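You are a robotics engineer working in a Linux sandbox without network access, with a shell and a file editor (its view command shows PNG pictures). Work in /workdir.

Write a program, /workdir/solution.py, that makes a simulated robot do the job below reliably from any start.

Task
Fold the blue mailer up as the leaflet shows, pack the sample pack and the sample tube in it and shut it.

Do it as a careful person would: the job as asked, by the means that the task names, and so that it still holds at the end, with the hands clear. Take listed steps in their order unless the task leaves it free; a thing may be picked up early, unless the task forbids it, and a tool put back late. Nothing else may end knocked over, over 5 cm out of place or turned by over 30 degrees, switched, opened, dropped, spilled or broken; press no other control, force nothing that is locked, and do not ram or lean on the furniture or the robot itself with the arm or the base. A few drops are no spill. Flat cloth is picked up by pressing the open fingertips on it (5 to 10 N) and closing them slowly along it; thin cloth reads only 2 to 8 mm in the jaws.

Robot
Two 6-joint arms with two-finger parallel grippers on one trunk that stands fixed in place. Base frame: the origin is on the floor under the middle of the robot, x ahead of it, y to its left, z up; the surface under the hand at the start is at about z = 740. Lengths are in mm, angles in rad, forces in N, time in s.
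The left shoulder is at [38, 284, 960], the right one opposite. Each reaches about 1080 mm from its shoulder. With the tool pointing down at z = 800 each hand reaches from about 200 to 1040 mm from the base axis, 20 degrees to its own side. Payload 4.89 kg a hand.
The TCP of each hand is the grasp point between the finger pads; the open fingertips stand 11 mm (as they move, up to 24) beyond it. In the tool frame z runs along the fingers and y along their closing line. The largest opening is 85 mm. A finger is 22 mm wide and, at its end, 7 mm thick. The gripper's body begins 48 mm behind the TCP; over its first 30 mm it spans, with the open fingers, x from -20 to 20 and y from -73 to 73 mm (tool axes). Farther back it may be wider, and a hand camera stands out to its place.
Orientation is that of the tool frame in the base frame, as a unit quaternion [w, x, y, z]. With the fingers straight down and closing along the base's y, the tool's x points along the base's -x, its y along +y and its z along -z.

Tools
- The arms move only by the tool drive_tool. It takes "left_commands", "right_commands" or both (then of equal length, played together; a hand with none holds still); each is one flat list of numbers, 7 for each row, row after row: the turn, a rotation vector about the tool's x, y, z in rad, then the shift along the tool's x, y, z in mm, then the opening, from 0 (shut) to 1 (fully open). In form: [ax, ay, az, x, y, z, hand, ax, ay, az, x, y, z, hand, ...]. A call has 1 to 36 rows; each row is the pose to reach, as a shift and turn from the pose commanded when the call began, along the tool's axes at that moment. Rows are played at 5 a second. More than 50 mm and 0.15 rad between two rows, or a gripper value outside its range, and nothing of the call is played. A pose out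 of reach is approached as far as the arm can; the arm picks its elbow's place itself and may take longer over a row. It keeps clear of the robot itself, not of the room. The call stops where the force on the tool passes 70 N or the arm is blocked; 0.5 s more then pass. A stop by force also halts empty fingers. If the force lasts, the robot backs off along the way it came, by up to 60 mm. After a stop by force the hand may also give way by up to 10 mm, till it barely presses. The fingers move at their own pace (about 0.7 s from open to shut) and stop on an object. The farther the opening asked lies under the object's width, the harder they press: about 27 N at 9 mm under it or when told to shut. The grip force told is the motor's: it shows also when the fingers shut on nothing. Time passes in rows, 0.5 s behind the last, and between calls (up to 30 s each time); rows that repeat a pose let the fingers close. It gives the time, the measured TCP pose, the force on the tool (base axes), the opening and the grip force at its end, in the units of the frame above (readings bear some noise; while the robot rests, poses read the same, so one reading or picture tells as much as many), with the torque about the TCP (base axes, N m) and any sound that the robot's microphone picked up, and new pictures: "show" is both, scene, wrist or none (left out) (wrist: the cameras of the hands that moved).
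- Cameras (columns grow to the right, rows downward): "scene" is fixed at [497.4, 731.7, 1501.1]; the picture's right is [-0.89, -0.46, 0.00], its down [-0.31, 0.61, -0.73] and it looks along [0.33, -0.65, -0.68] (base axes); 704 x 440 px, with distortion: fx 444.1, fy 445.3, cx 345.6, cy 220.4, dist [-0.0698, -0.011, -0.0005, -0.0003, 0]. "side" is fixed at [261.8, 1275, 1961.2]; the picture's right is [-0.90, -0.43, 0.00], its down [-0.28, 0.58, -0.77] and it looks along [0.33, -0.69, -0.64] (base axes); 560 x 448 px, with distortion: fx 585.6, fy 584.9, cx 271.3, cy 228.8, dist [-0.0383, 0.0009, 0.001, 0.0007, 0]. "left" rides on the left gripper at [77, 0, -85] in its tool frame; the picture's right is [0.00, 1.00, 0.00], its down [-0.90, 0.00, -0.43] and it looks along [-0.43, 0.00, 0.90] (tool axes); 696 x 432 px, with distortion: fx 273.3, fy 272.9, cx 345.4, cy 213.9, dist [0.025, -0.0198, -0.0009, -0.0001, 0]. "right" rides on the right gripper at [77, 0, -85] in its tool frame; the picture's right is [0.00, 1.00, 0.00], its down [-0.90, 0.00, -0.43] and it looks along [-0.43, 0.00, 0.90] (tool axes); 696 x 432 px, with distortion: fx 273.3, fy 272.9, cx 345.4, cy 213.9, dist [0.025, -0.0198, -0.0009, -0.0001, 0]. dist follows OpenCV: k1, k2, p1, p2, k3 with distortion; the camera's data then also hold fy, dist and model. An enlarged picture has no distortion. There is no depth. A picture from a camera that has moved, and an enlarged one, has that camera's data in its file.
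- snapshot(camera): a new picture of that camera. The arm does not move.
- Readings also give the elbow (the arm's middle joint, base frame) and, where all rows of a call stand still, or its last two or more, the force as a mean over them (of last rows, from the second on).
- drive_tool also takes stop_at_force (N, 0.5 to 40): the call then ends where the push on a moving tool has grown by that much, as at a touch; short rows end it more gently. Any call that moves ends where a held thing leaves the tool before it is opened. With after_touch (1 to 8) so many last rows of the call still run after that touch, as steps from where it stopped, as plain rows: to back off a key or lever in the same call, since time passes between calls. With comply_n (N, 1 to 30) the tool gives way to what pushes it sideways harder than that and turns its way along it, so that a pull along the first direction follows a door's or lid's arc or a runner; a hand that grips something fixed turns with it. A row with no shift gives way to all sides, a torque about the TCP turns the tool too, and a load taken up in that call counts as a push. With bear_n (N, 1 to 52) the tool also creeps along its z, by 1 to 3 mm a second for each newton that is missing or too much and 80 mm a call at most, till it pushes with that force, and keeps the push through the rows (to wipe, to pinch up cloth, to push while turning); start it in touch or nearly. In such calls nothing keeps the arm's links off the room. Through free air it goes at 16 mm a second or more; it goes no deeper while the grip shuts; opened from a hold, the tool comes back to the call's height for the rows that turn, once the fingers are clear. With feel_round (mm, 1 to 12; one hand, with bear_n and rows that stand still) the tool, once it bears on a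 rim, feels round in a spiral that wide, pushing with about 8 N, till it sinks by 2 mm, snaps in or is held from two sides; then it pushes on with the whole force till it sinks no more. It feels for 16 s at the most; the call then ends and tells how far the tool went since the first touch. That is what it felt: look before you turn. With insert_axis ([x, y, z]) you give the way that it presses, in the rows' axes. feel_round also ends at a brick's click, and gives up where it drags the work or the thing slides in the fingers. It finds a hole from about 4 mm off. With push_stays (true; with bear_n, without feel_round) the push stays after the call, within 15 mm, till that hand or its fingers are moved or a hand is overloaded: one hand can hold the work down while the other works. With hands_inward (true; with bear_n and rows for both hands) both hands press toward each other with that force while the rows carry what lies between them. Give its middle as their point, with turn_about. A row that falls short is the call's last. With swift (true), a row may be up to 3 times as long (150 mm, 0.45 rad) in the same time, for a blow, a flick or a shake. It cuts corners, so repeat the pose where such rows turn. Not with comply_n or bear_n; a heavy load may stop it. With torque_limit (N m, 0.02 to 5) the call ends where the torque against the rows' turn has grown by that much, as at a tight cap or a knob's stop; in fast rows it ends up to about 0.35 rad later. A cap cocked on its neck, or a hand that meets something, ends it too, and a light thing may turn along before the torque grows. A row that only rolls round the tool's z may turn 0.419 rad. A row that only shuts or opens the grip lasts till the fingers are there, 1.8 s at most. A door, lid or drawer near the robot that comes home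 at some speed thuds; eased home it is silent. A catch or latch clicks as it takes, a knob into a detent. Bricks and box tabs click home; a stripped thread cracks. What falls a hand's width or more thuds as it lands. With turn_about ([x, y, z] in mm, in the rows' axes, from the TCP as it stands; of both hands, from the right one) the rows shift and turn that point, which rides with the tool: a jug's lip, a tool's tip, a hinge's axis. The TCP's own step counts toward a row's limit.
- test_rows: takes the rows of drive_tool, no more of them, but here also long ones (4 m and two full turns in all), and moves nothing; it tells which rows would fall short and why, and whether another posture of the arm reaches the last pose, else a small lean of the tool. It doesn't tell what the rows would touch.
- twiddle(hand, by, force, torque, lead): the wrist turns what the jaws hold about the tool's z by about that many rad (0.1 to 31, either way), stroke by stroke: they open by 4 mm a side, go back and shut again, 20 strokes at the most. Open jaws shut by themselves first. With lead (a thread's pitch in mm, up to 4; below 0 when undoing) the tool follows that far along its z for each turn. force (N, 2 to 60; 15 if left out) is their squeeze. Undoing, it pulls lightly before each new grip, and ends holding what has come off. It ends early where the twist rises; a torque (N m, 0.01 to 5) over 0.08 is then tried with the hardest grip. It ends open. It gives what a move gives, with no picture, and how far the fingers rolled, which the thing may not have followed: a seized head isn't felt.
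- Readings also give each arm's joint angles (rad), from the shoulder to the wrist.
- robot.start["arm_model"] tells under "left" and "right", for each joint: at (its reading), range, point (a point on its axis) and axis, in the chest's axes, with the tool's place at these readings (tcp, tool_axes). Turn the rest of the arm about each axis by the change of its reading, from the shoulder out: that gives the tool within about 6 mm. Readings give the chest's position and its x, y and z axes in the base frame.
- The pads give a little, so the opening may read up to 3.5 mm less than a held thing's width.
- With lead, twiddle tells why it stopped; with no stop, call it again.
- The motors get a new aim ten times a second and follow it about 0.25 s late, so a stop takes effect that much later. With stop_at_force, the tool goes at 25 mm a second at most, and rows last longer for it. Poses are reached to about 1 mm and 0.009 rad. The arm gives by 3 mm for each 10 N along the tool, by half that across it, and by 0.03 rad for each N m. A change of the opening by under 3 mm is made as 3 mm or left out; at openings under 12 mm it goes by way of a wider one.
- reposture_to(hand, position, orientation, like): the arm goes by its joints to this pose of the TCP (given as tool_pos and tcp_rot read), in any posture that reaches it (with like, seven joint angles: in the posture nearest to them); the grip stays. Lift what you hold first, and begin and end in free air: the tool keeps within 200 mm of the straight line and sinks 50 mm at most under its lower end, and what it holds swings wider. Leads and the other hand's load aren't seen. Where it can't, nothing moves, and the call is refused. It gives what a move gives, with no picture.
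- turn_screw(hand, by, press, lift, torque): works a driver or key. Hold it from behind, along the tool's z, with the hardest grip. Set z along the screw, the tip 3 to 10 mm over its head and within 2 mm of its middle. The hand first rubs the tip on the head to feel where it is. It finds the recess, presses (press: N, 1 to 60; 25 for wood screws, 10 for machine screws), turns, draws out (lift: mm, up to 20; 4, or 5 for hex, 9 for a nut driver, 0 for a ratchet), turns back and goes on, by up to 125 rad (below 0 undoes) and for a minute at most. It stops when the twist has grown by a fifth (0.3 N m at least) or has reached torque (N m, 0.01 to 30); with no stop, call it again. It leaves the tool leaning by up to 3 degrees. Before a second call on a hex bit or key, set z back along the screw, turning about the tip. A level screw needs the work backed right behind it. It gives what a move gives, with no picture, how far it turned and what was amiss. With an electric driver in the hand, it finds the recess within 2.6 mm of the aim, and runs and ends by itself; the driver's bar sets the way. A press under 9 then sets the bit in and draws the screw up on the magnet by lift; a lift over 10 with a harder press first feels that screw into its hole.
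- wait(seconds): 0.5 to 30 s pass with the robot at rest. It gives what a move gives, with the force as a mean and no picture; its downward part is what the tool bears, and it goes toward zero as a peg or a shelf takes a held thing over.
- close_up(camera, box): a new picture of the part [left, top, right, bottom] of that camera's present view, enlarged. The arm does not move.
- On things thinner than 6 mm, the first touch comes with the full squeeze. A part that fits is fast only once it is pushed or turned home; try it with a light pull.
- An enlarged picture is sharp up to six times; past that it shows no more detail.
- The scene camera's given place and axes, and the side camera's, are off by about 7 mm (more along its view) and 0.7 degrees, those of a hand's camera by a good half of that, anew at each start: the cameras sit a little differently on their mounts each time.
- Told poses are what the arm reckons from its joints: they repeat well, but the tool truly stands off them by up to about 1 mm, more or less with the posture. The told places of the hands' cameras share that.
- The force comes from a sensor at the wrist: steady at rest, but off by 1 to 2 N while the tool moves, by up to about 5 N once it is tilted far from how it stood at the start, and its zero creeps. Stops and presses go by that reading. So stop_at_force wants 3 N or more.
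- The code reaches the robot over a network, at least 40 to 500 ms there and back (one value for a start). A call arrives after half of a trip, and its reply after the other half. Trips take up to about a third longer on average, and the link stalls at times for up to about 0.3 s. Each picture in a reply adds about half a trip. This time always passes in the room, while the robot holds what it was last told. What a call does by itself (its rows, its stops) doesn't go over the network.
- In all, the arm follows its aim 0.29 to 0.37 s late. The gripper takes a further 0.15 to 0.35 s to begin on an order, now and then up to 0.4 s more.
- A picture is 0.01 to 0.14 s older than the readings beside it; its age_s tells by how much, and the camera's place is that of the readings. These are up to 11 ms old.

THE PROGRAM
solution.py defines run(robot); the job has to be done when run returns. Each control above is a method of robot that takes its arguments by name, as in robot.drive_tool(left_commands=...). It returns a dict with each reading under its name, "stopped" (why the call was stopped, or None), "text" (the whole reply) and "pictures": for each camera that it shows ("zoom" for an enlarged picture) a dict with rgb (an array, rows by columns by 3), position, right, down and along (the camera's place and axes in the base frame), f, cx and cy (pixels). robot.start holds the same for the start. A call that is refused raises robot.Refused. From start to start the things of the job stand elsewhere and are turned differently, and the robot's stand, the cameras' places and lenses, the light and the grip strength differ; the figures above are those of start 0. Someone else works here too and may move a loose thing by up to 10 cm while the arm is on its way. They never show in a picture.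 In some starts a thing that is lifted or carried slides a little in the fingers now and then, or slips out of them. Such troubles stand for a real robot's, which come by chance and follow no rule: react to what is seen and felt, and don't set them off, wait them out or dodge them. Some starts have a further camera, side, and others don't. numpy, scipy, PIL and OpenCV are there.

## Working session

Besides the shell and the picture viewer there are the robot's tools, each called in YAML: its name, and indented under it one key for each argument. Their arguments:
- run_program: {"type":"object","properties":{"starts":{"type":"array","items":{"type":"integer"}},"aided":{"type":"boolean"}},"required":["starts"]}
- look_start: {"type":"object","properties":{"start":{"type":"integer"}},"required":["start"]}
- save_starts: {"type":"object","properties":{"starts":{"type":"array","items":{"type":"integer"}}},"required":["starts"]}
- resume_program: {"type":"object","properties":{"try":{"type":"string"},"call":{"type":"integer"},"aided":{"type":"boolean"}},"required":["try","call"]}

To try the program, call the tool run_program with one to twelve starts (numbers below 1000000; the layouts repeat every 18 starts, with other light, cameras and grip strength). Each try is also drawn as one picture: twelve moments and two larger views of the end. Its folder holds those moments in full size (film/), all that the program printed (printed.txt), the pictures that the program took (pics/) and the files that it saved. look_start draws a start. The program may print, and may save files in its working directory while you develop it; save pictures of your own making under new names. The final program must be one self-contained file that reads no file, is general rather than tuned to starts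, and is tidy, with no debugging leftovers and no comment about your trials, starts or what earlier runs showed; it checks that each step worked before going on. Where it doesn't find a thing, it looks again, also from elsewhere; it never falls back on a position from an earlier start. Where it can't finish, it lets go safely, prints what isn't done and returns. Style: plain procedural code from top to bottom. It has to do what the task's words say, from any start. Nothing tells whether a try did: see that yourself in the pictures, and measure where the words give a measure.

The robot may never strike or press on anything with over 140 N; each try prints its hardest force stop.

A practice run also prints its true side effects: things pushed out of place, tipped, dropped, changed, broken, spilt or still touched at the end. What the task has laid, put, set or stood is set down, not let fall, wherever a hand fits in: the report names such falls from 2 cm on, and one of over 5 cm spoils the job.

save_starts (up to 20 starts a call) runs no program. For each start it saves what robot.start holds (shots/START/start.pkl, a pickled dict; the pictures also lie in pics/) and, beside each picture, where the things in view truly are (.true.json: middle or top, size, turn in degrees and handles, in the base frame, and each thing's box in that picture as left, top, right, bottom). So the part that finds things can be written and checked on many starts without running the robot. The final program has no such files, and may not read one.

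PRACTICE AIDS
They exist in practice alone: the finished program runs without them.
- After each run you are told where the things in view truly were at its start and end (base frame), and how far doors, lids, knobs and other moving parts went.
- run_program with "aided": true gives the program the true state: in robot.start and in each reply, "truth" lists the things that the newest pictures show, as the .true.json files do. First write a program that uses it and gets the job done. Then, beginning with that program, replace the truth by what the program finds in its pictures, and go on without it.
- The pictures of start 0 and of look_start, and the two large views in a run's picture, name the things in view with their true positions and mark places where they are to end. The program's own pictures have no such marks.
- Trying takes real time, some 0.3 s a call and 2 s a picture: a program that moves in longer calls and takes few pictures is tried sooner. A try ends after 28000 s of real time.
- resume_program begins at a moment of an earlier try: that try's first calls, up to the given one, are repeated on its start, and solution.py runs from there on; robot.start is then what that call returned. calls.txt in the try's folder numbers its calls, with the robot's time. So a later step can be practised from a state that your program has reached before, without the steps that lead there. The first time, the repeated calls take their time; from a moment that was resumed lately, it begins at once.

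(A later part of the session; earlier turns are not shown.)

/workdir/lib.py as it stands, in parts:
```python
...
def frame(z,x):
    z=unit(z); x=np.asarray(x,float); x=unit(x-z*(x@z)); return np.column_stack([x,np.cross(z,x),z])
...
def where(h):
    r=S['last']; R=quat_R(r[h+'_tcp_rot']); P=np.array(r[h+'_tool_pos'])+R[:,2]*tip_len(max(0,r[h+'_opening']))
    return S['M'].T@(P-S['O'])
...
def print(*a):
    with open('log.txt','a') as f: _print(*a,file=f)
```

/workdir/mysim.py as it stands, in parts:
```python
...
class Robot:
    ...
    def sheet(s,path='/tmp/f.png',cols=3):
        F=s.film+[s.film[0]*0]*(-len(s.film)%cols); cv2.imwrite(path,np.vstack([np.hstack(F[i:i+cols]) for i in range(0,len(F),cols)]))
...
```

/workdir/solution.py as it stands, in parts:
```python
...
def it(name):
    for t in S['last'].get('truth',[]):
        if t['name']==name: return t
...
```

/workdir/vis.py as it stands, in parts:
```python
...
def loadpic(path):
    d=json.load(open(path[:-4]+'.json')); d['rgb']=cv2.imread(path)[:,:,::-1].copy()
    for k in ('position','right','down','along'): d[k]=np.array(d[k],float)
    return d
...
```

View /tmp/w.png

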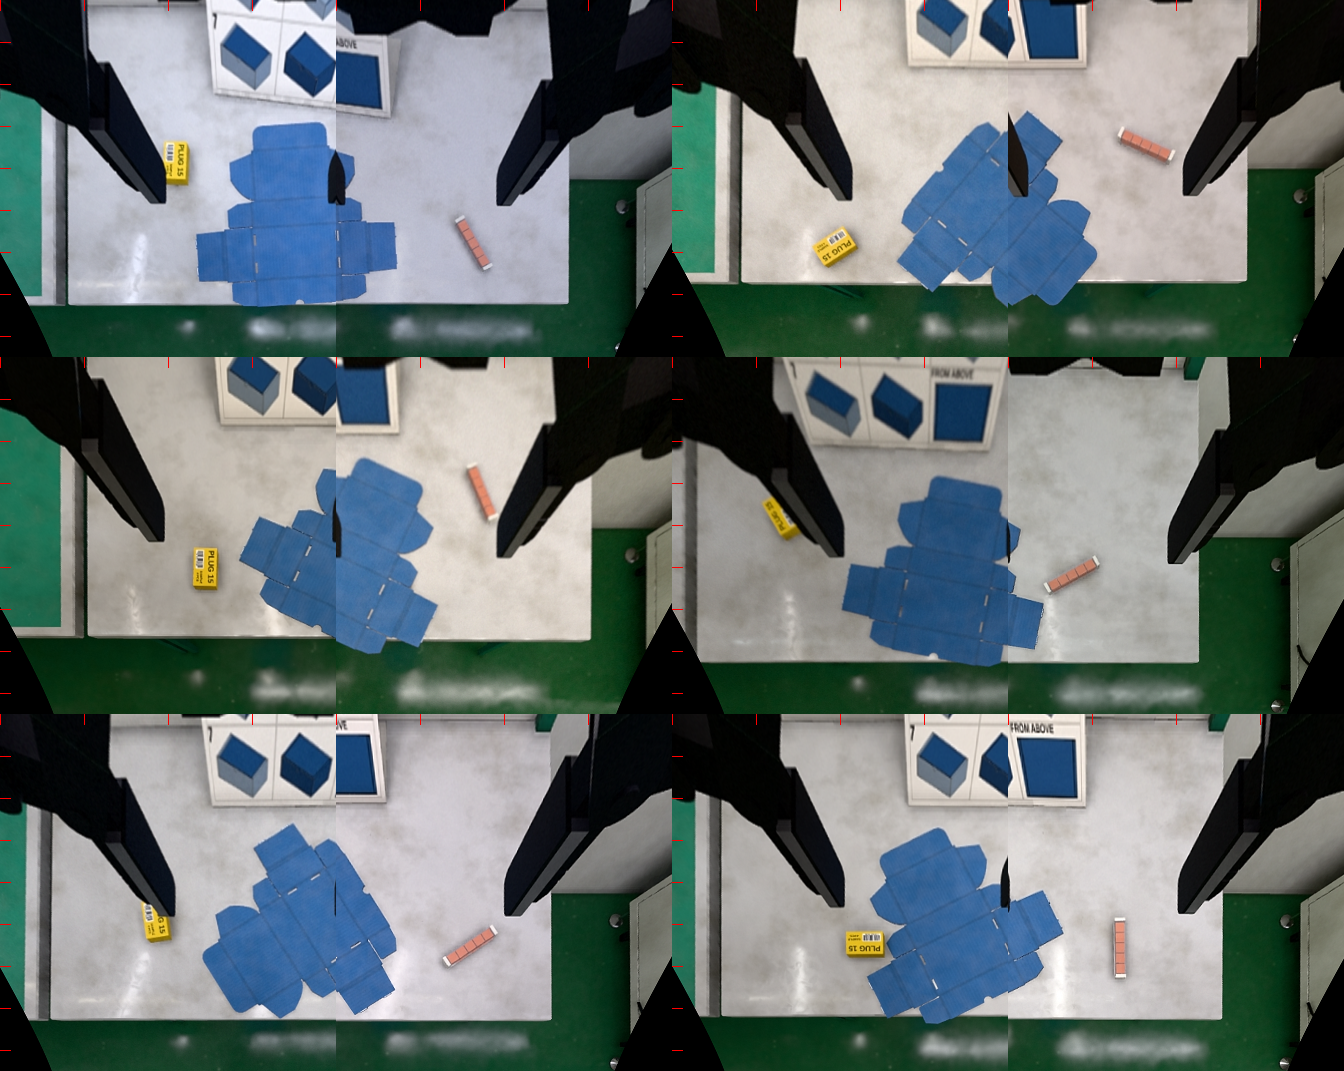

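```bash
mkdir -p /workdir/src && cd /workdir/src && cat > p1_head.py <<'EOF'
"""Folds the blue mailer, packs the sample tube and the sample pack in it and shuts it.

The mailer's frame: u to its right, v toward its lid, z up from the table, origin under the middle of its base.
A side s is -1 (left) or +1 (right), for hands and for parts of the mailer alike. Angles are in degrees.
Card springs back to about half of what it was bent, so flaps that must stay up are bent well past upright.
"""
import re

import cv2
import numpy as np
from scipy.spatial.transform import Rotation

HAND = {-1: 'left', 1: 'right'}
SIDES = (-1, 1)
TABLE = 740.0
DOWN = (0, 0, -1)
FRONT = (0, -1, 0)
CAMERA_ON_TOOL = (77, 0, -85)

# What is known at the moment: the last reply, each hand's commanded pose, the mailer's pose and folds, and so on.
now = {}


class Failed(Exception):
    """A step did not do what it should."""


# ---------------------------------------------------------------- geometry

def vec(*values):
    return np.array(values, float)


def unit(v):
    return np.asarray(v, float) / np.linalg.norm(v)


def cos_sin(degrees):
    return np.cos(np.radians(degrees)), np.sin(np.radians(degrees))


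def wrap(degrees):
    return (degrees + 180) % 360 - 180


def turn(axis, degrees):
    return Rotation.from_rotvec(np.asarray(axis, float) * np.radians(degrees)).as_matrix()


def axes(z, x):
    """The rotation with this z axis and an x axis as near to x as can be."""
    z = unit(z)
    x = unit(x - z * (z @ x))
    return np.column_stack([x, np.cross(z, x), z])


def to_base(points, place=None):
    """From the mailer's frame, as it lies at place = (x, y, yaw), to the base frame."""
    x, y, yaw = now['place'] if place is None else place
    return np.asarray(points, float) @ turn((0, 0, 1), yaw).T + (x, y, TABLE)


def to_mailer(points, place=None):
    x, y, yaw = now['place'] if place is None else place
    return (np.asarray(points, float) - (x, y, TABLE)) @ turn((0, 0, 1), yaw)


def rectangle(u0, u1, v0, v1):
    return [(u0, v0), (u1, v0), (u1, v1), (u0, v1)]


def make_panels():
    """The flat blank: for each panel its parent, a point of its crease, the way it leads off, and its outline."""
    ear = [(100, 64.5), (154, 65), (158, 68), (158, 106), (135, 120), (100, 122)]
    wing = [(92, 126), (102, 127), (112, 133), (127, 149), (146, 180), (146, 217), (92, 237)]
    half_tuck = [(87.5, 244), (87.5, 281), (84.8, 291), (77.5, 298.3), (67.5, 301)]
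    table = [('base', None, (0, 0), (0, 0), rectangle(-103.2, 103.2, -61.4, 61.4)),
             ('front wall', 'base', (0, -61.4), (0, -1), rectangle(-100.5, 100.5, -124.4, -61.4)),
             ('back wall', 'base', (0, 61.4), (0, 1), rectangle(-100.5, 100.5, 61.4, 124.4)),
             ('lid', 'back wall', (0, 124.4), (0, 1), rectangle(-92, 92, 124.4, 244)),
             ('tuck', 'lid', (0, 244), (0, 1), half_tuck + [(-u, v) for u, v in half_tuck[::-1]])]
    for s in SIDES:
        side = HAND[s] + ' '
        for name, parent, crease, outline in (
                ('front ear', 'front wall', 100, [(u, -v) for u, v in ear]),
                ('back ear', 'back wall', 100, ear),
                ('wing', 'lid', 92, wing),
                ('outer wall', 'base', 103.2, rectangle(103.2, 166.4, -62, 62)),
                ('wall top', side + 'outer wall', 166.4, rectangle(166.4, 173, -58, 58)),
                ('inner wall', side + 'wall top', 173, [(173, -58), (235, -55), (235, 55), (173, 58)])):
            table.append((side + name, parent, (s * crease, 0), (s, 0), [(s * u, v) for u, v in outline]))
    panels = {}
    for name, parent, pivot, way, outline in table:
        corners = np.array(outline, float)
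        along = np.roll(corners, -1, 0) - corners
        normals = along[:, ::-1] * (1, -1) / np.linalg.norm(along, axis=1)[:, None]
        normals *= np.sign(((corners - corners.mean(0)) * normals).sum(1))[:, None]
        rim = [(*(a + d * f), *n) for a, d, n in zip(corners, along, normals)
               for count in [int(np.linalg.norm(d) / 6)] for f in (np.arange(count) + 0.5) / max(count, 1)]
        panels[name] = dict(parent=parent, pivot=vec(*pivot, 0), axis=vec(way[1], -way[0], 0),
                            corners=corners, normals=normals, rim=np.array(rim))
    for name, panel in panels.items():
        beyond = panel['rim'][:, :2] + 0.3 * panel['rim'][:, 2:]
        joined = [covers(other, beyond) for key, other in panels.items() if name == other['parent'] or key == panel['parent']]
        panel['cut'] = ~np.any(joined, 0)
    return panels


def covers(panel, points):
    """Which of these points of the flat blank lie on the panel."""
    return (points @ panel['normals'].T <= (panel['corners'] * panel['normals']).sum(1) + 0.6).all(1)


def panel_poses(place, folds):
    """For each panel the rotation and shift that take its flat coordinates to the base frame."""
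    poses = {'base': (turn((0, 0, 1), place[2]), vec(place[0], place[1], TABLE + 1.5))}
    for name, panel in PANELS.items():
        if panel['parent']:
            rotation, origin = poses[panel['parent']]
            folded = rotation @ turn(panel['axis'], folds[name])
            poses[name] = (folded, origin + (rotation - folded) @ panel['pivot'])
    return poses


PANELS = make_panels()
CREASES = [name for name in PANELS if name != 'base']
EOF
cat > p2_vision.py <<'EOF'


# ---------------------------------------------------------------- seeing

def make_view(side, picture):
    """A hand camera's picture with its colour maps."""
    red, green, blue = cv2.GaussianBlur(picture['rgb'].astype(np.float32), (0, 0), 0.6).transpose(2, 0, 1)
    purity = np.where(blue > green, (blue - red) / (blue + red + 20), 0).astype(np.float32)
    dark = (np.maximum(np.maximum(red, green), blue) < 52) & (green - red < 14) & (purity < 0.4)
    return dict(picture, side=side, purity=purity, blueness=blue - (red + green) / 2, dark=dark.astype(np.float32),
                red=red, green=green, blue=blue)


def camera(view, mount=None):
    """The camera's place and axes (columns: right, down, along), corrected for how it sits on its mount."""
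    mount = now['mount'][view['side']] if mount is None else mount
    told = np.column_stack([view['right'], view['down'], view['along']])
    return view['position'] + told @ mount[:3], told @ turn(mount[3:], 1)


def project(view, points, mount=None):
    position, rotation = camera(view, mount)
    local = (points - position) @ rotation
    depth = np.maximum(local[..., 2], 1e-3)
    x, y = local[..., 0] / depth, local[..., 1] / depth
    k1, k2, p1, p2, k3 = view.get('dist') or (0, 0, 0, 0, 0)
    r2 = np.minimum(x * x + y * y, 2.5)
    scale = 1 + r2 * (k1 + r2 * (k2 + r2 * k3))
    x, y = x * scale + 2 * p1 * x * y + p2 * (r2 + 2 * x * x), y * scale + p1 * (r2 + 2 * y * y) + 2 * p2 * x * y
    return np.clip(np.stack([view['f'] * x + view['cx'], view.get('fy', view['f']) * y + view['cy']], -1), -9e3, 9e3)


def read(view, layer, pixels):
    """A colour map's values at a 2-D array of pixels; outside the picture all counts as dark."""
    return cv2.remap(view[layer], pixels.astype(np.float32), None, cv2.INTER_LINEAR, borderValue=float(layer == 'dark'))


def hidden_by(poses, eye, points):
    """For the ray to each point and each panel: the share of the way at which they meet (inf if they don't)."""
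    shares = []
    for name, (rotation, origin) in poses.items():
        start, way = (eye - origin) @ rotation, (points - eye) @ rotation
        share = -start[2] / np.where(np.abs(way[:, 2]) < 1e-9, 1e-9, way[:, 2])
        hit = (share > 0) & covers(PANELS[name], start[:2] + share[:, None] * way[:, :2])
        shares.append(np.where(hit, share, np.inf))
    return np.array(shares)


def visible_edges(view, poses, mount=None):
    """Points where the blue should end in this view: on the outline, and on cut edges that face the camera.

    Gives their panels' numbers, their flat coordinates, their places and a step outward from each.
    """
    eye = camera(view, mount)[0]
    parts = []
    for number, (name, (rotation, origin)) in enumerate(poses.items()):
        rim = PANELS[name]['rim']
        facing = unit(eye - origin - rotation[:, :2] @ rim[:, :2].mean(0)) @ rotation[:, 2]
        flat = np.column_stack([rim[:, :2], np.full(len(rim), 1.5 * np.sign(facing))])
        parts.append((np.full(len(rim), number), flat, flat @ rotation.T + origin, rim[:, 2:] @ rotation[:, :2].T,
                      np.cross(rim[:, 2:] @ rotation[:, :2].T, rotation[:, 2]), PANELS[name]['cut'],
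                      np.full(len(rim), abs(facing) > 0.15)))
    number, flat, points, outward, tangent, cut, broad = (np.concatenate(part) for part in zip(*parts))
    ray = (points - eye) / np.linalg.norm(points - eye, axis=1)[:, None]
    step = np.cross(ray, tangent)
    step *= (np.sign((step * outward).sum(1)) / (np.linalg.norm(step, axis=1) + 1e-9))[:, None]
    on_outline = np.isinf(hidden_by(poses, eye, points + 5 * step)).all(0)
    in_front = (hidden_by(poses, eye, points) > 0.995).all(0) & (hidden_by(poses, eye, points + 3 * step) > 1.03).all(0)
    keep = broad & (on_outline | (cut & in_front & ((outward * ray).sum(1) < -0.35)))
    return number[keep], flat[keep], points[keep], step[keep]


def match_edges(view, points, step, reach, mount=None):
    """Looks across each edge, reach pixels to either side, for the nearest place where the blue ends.

    Gives the pixels found, the directions looked along, whether one was found and whether one could have been.
    """
    pixels = project(view, points, mount)
    across = project(view, points + step, mount) - pixels
    across /= np.linalg.norm(across, axis=1)[:, None] + 1e-9
    offsets = np.arange(-reach - 3, reach + 3.1, 0.5)
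    lines = pixels[:, None] + offsets[:, None] * across[:, None]
    blueness, purity, dark = (read(view, layer, lines) for layer in ('blueness', 'purity', 'dark'))
    at = np.arange(6, len(offsets) - 6)
    before, fall, after = (blueness[:, at + k - 1] - blueness[:, at + k + 1] for k in (-1, 0, 1))
    beyond = np.min([purity[:, at + k] for k in range(1, 6)], 0)
    good = ((fall > 7) & (fall >= before) & (fall > after) & (purity[:, at - 5] > 0.27)
            & (beyond < 0.6 * purity[:, at - 5]) & (dark[:, at + 6] < 0.5))
    best = np.argmin(np.where(good, np.abs(offsets[at]), np.inf), 1)
    pick = np.arange(len(pixels)), best
    fine = 0.25 * (after[pick] - before[pick]) / np.maximum(2 * fall[pick] - before[pick] - after[pick], 1e-6)
    found = pixels + (offsets[at][best] + fine)[:, None] * across
    middle = len(offsets) // 2
    return found, across, good[pick], dark[:, middle - 6:middle + 7].max(1) < 0.5


def support(views, place, folds, only=None):
    """How many edge points of the model (or of some of its panels) the pictures bear out, and how many they could."""
    poses = panel_poses(place, folds)
    seen = total = 0
    for view in views:
        number, _, points, step = visible_edges(view, poses)
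        keep = np.isin(number, [i for i, name in enumerate(poses) if only is None or name in only])
        if keep.any():
            _, _, found, free = match_edges(view, points[keep], step[keep], 2)
            seen, total = seen + (found & free).sum(), total + free.sum()
    return seen, total


def fit(views, place, folds, mount_play=0.0):
    """Moves the model, its folds and (with mount_play) the cameras till its edges lie on those in the pictures."""
    def unpack(x):
        return panel_poses(x[:3], dict(zip(CREASES, x[3:-12]))), {-1: x[-12:-6], 1: x[-6:]}

    def misses(x):
        poses, mounts = unpack(x)
        rotations, origins = (np.array(part) for part in zip(*poses.values()))
        return np.concatenate([((project(view, np.einsum('nij,nj->ni', rotations[number], flat) + origins[number],
                                         mounts[view['side']]) - found) * across).sum(1)
                               for view, number, flat, found, across in matches])

    prior = np.r_[place, [folds[name] for name in CREASES], now['mount'][-1], now['mount'][1]]
    play = np.r_[30, 30, 10, [now['play'][name] for name in CREASES], np.tile([4, 4, 4, 0.4, 0.4, 0.4], 2) * mount_play]
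    free = np.flatnonzero(play)
    x = prior.copy()
    for reach in (14, 9, 6, 4, 3, 2):
        poses, mounts = unpack(x)
        matches = []
        for view in views:
            number, flat, points, step = visible_edges(view, poses, mounts[view['side']])
            if len(points):
                found, across, ok, _ = match_edges(view, points, step, reach, mounts[view['side']])
                matches.append((view, number[ok], flat[ok], found[ok], across[ok]))
        if sum(len(match[1]) for match in matches) < 20:
            break
        miss = misses(x)
        slopes = np.column_stack([(misses(x + 0.01 * np.eye(len(x))[i]) - miss) / 0.01 for i in free])
        change = np.zeros(len(free))
        for _ in range(5):
            weight = 0.5 / (1 + ((miss + slopes @ change) / (0.3 * reach)) ** 2)
            change = -np.linalg.solve(slopes.T * weight @ slopes + np.diag(play[free] ** -2.0),
                                      slopes.T * weight @ miss + (x - prior)[free] / play[free] ** 2)
        x[free] += change
    return x[:3], dict(zip(CREASES, x[3:-12])), unpack(x)[1]


def search(views, place, folds, shift, swing):
    """The rough pose, within shift mm and swing degrees of place, at which the model covers the blue best."""
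    poses = panel_poses((0, 0, 0), folds)
    inside, rims = [], []
    for name, (rotation, origin) in poses.items():
        rim = PANELS[name]['rim'][::4]
        inside.append((rim[:, :2] - 3 * rim[:, 2:]) @ rotation[:, :2].T + origin)
        rims.append((rim[:, :2] + 14 * rim[:, 2:]) @ rotation[:, :2].T + origin)
    inside, rims = np.concatenate(inside), np.concatenate(rims)
    steps = np.arange(-shift, shift + 1, 14)
    shifts = np.array([(place[0] + dx, place[1] + dy, 0) for dx in steps for dy in steps])
    best = (-np.inf, place)
    for yaw in place[2] + np.arange(-swing, swing + 1, 7.5):
        score = np.zeros(len(shifts))
        spin = turn((0, 0, 1), yaw)
        for view in views:
            eye = (camera(view)[0] - (place[0], place[1], 0)) @ spin
            outside = rims[np.isinf(hidden_by(poses, eye, rims)).all(0)]
            for points, sign in ((inside, 1), (outside, -1)):
                pixels = project(view, shifts[:, None] + points @ spin.T)
                is_blue = read(view, 'purity', pixels) > 0.27
                score += sign * ((2 * is_blue - 1) * (1 - read(view, 'dark', pixels))).sum(1)
        if score.max() > best[0]:
            best = (score.max(), vec(*shifts[score.argmax(), :2], wrap(yaw)))
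    return best[1]
EOF
cd /workdir && cat > vt.py <<'EOF'
import numpy as np, cv2, glob, vis, time, json
G={}
for f in ('p1_head','p2_vision'): exec(compile(open(f'/workdir/src/{f}.py').read(),f,'exec'),G)
globals().update(G)
def lv(path): return make_view(-1 if 'left' in path else 1,vis.loadpic(path))
def reset():
    now['mount']={s:np.zeros(6) for s in SIDES}; now['play']={n:0 for n in CREASES}; now['folds']={n:0. for n in CREASES}
def draw(view,place,folds,k=2,crop=None):
    im=cv2.resize(view['rgb'][:,:,::-1],None,fx=k,fy=k,interpolation=cv2.INTER_CUBIC); P=panel_poses(place,folds)
    n,f,p,s=visible_edges(view,P); fd,ac,ok,fr=match_edges(view,p,s,2); px=project(view,p)
    for q,o,r in zip(px,ok,fr): cv2.circle(im,tuple(((q+.5)*k*4-2).astype(int)),5,(0,255,0) if o and r else (0,0,255) if r else (0,255,255),-1,cv2.LINE_AA,2)
    if crop:
        c=((px.min(0)+px.max(0))/2*k).astype(int); x0=int(np.clip(c[0]-crop[0]//2,0,im.shape[1]-crop[0])); y0=int(np.clip(c[1]-crop[1]//2,0,im.shape[0]-crop[1])); im=im[y0:y0+crop[1],x0:x0+crop[0]]
    return im
def calib(run):
    reset(); V=[lv(f'{run}/pics/00{i}_{h}.png') for i in (1,2,3) for h in ('left','right')]
    t=time.time(); p=search(V[:2],(780,30,0),now['folds'],210,180); t1=time.time()
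    p,_,_=fit(V[:2],p,now['folds']); p0=p.copy()
    for _ in range(2): p,f,m=fit(V,p,now['folds'],1.); now['mount']=m
    return V,p,p0,(t1-t,time.time()-t1)
if __name__=='__main__':
    np.set_printoptions(precision=2,suppress=True,linewidth=200); ims=[]
    for s,tr in ((16,(704,94,-87)),(0,(823,76,140)),(12,(758,-5,-115)),(15,(710,154,-101)),(22,(820,30,32)),(27,(726,102,-64))):
        V,p,p0,t=calib(f'runs/026_start{s}'); print(s,p0-tr,p-tr,now['mount'][-1],now['mount'][1],support(V,p,now['folds']),np.array(t))
        if s in (16,15): ims+=[draw(V[i],p,now['folds'],crop=(690,560)) for i in (2,5)]
    vis.sheet(ims,'/tmp/w.png',2)
EOF
python vt.py
```

```text
16 [-2.75  0.56  0.6 ] [0.5  0.45 0.43] [-1.55  2.07  2.2  -0.16  0.06  0.21] [-0.21  1.8  -4.99 -0.14  0.06 -0.09] (np.int64(1440), np.int64(1468)) [2.92 0.62]
0 [-3.64 -5.45 -0.77] [-0.32 -0.08 -0.21] [ 2.95 -0.39  1.42 -0.35  0.13 -0.35] [ 5.23 -0.59 -5.83 -0.01  0.57  0.02] (np.int64(1468), np.int64(1507)) [3.21 0.55]Traceback (most recent call last):
  File "/workdir/vt.py", line 24, in <module>
    V,p,p0,t=calib(f'runs/026_start{s}'); print(s,p0-tr,p-tr,now['mount'][-1],now['mount'][1],support(V,p,now['folds']),np.array(t))
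             ~~~~~^^^^^^^^^^^^^^^^^^^^^^
  File "/workdir/vt.py", line 16, in calib
    reset(); V=[lv(f'{run}/pics/00{i}_{h}.png') for i in (1,2,3) for h in ('left','right')]
                ~~^^^^^^^^^^^^^^^^^^^^^^^^^^^^^
  File "/workdir/vt.py", line 5, in lv
    def lv(path): return make_view(-1 if 'left' in path else 1,vis.loadpic(path))
                                                               ~~~~~~~~~~~^^^^^^
  File "/workdir/vis.py", line 3, in loadpic
    d=json.load(open(path[:-4]+'.json')); d['rgb']=cv2.imread(path)[:,:,::-1].copy()
                ~~~~^^^^^^^^^^^^^^^^^^^
FileNotFoundError: [Errno 2] No such file or directory: 'runs/026_start12/pics/003_left.json'
```

View /tmp/w.png

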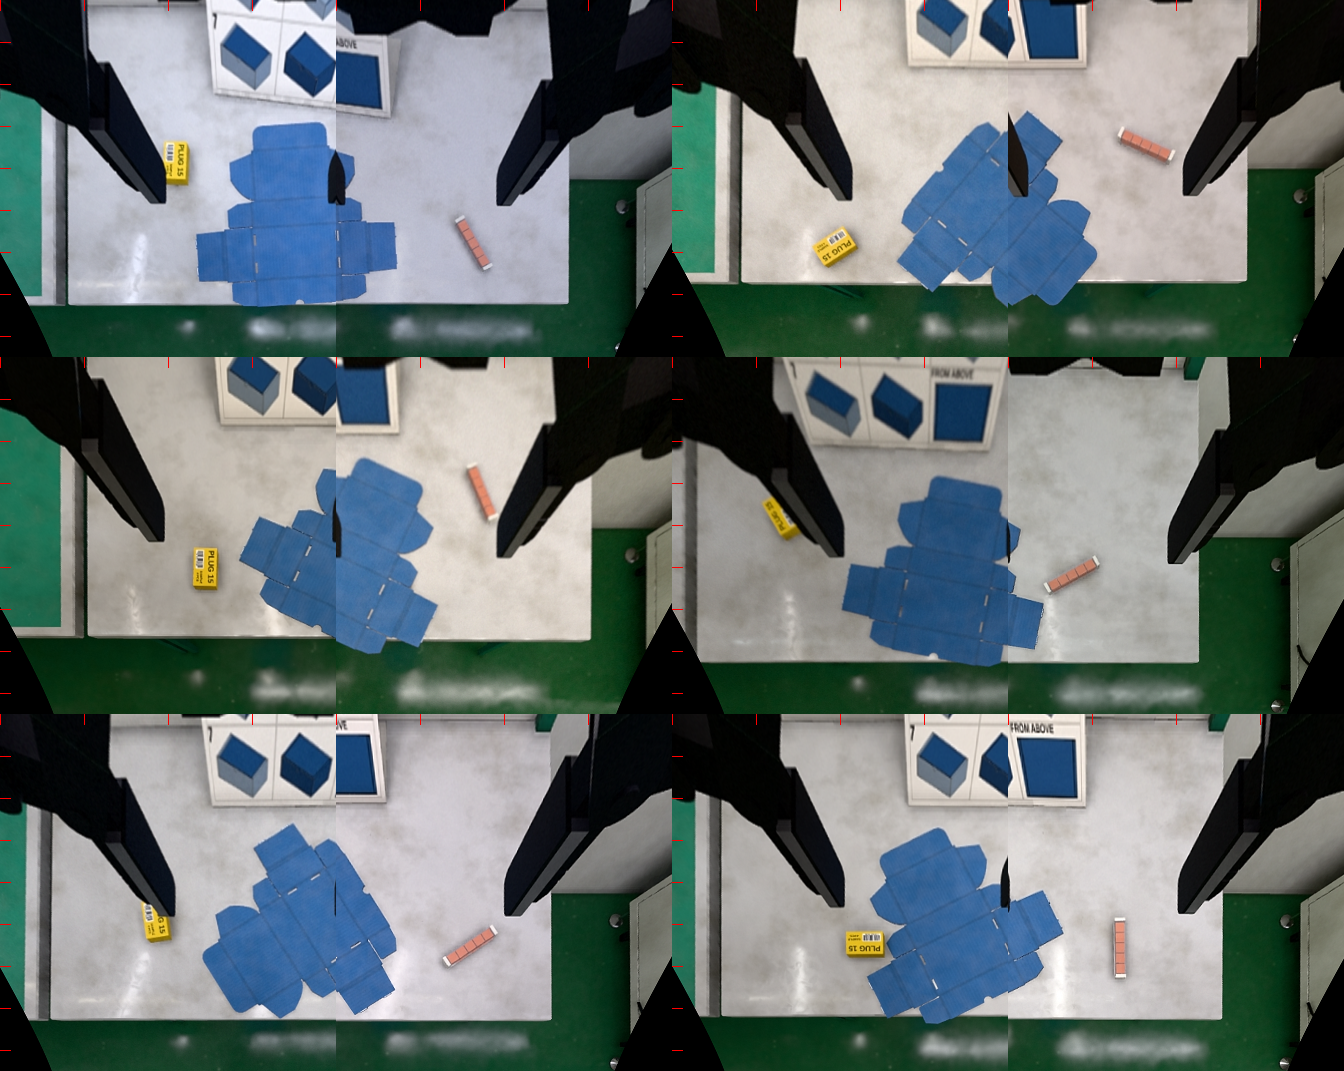

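```bash
cd /workdir; ls -la; ls src runs
```

```text
total 296
drwxr-xr-x  8 agent agent   4096 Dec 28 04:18 .
drwxr-xr-x 22 root  root    4096 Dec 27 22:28 ..
drwxr-xr-x  2 agent agent   4096 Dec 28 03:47 __pycache__
-rw-r--r--  1 agent agent    328 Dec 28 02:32 a0.py
-rw-r--r--  1 agent agent    204 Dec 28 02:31 a1.py
-rw-r--r--  1 agent agent    289 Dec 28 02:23 a2.py
-rw-r--r--  1 agent agent    246 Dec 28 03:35 a3.py
-rw-r--r--  1 agent agent    300 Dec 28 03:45 a4.py
-rw-r--r--  1 agent agent    458 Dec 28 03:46 a5.py
-rw-r--r--  1 agent agent 160600 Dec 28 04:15 cmd.pkl
-rw-r--r--  1 agent agent   1700 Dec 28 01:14 kin.py
-rw-r--r--  1 agent agent   5711 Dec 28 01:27 lib.py
-rw-r--r--  1 agent agent  16129 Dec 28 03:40 mysim.py
drwxr-xr-x  2 agent agent   4096 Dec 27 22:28 pics
-rw-r--r--  1 agent agent   2568 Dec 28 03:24 real.py
drwxr-xr-x 35 agent agent   4096 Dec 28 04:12 runs
drwxr-xr-x 20 agent agent   4096 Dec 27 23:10 shots
-rw-r--r--  1 agent agent   2212 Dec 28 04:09 solution.py
drwxr-xr-x  2 agent agent   4096 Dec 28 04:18 src
drwxr-xr-x  3 agent agent   4096 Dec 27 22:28 start0
-rw-r--r--  1 agent agent  18808 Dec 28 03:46 steps.py
-rw-r--r--  1 agent agent    967 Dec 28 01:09 t.py
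-rw-r--r--  1 agent agent    996 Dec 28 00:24 tmp1.py
-rw-r--r--  1 agent agent   1393 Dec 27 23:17 vis.py
-rw-r--r--  1 agent agent   1847 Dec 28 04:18 vt.py
runs:
002_start17
003_start16
004_start16
005_start16
006_start16
007_start16
008_start16
009_start16
010_start16
011_start16
012_start16
013_start16
014_start16
015_start16
016_start16
017_start16
018_start16
019_start1
019_start10
019_start34
019_start5
020_start16
021_start16
022_start16
023_start16
024_start16
025_start16
026_start0
026_start12
026_start15
026_start16
026_start22
026_start27

src:
p1_head.py
p2_vision.py
```

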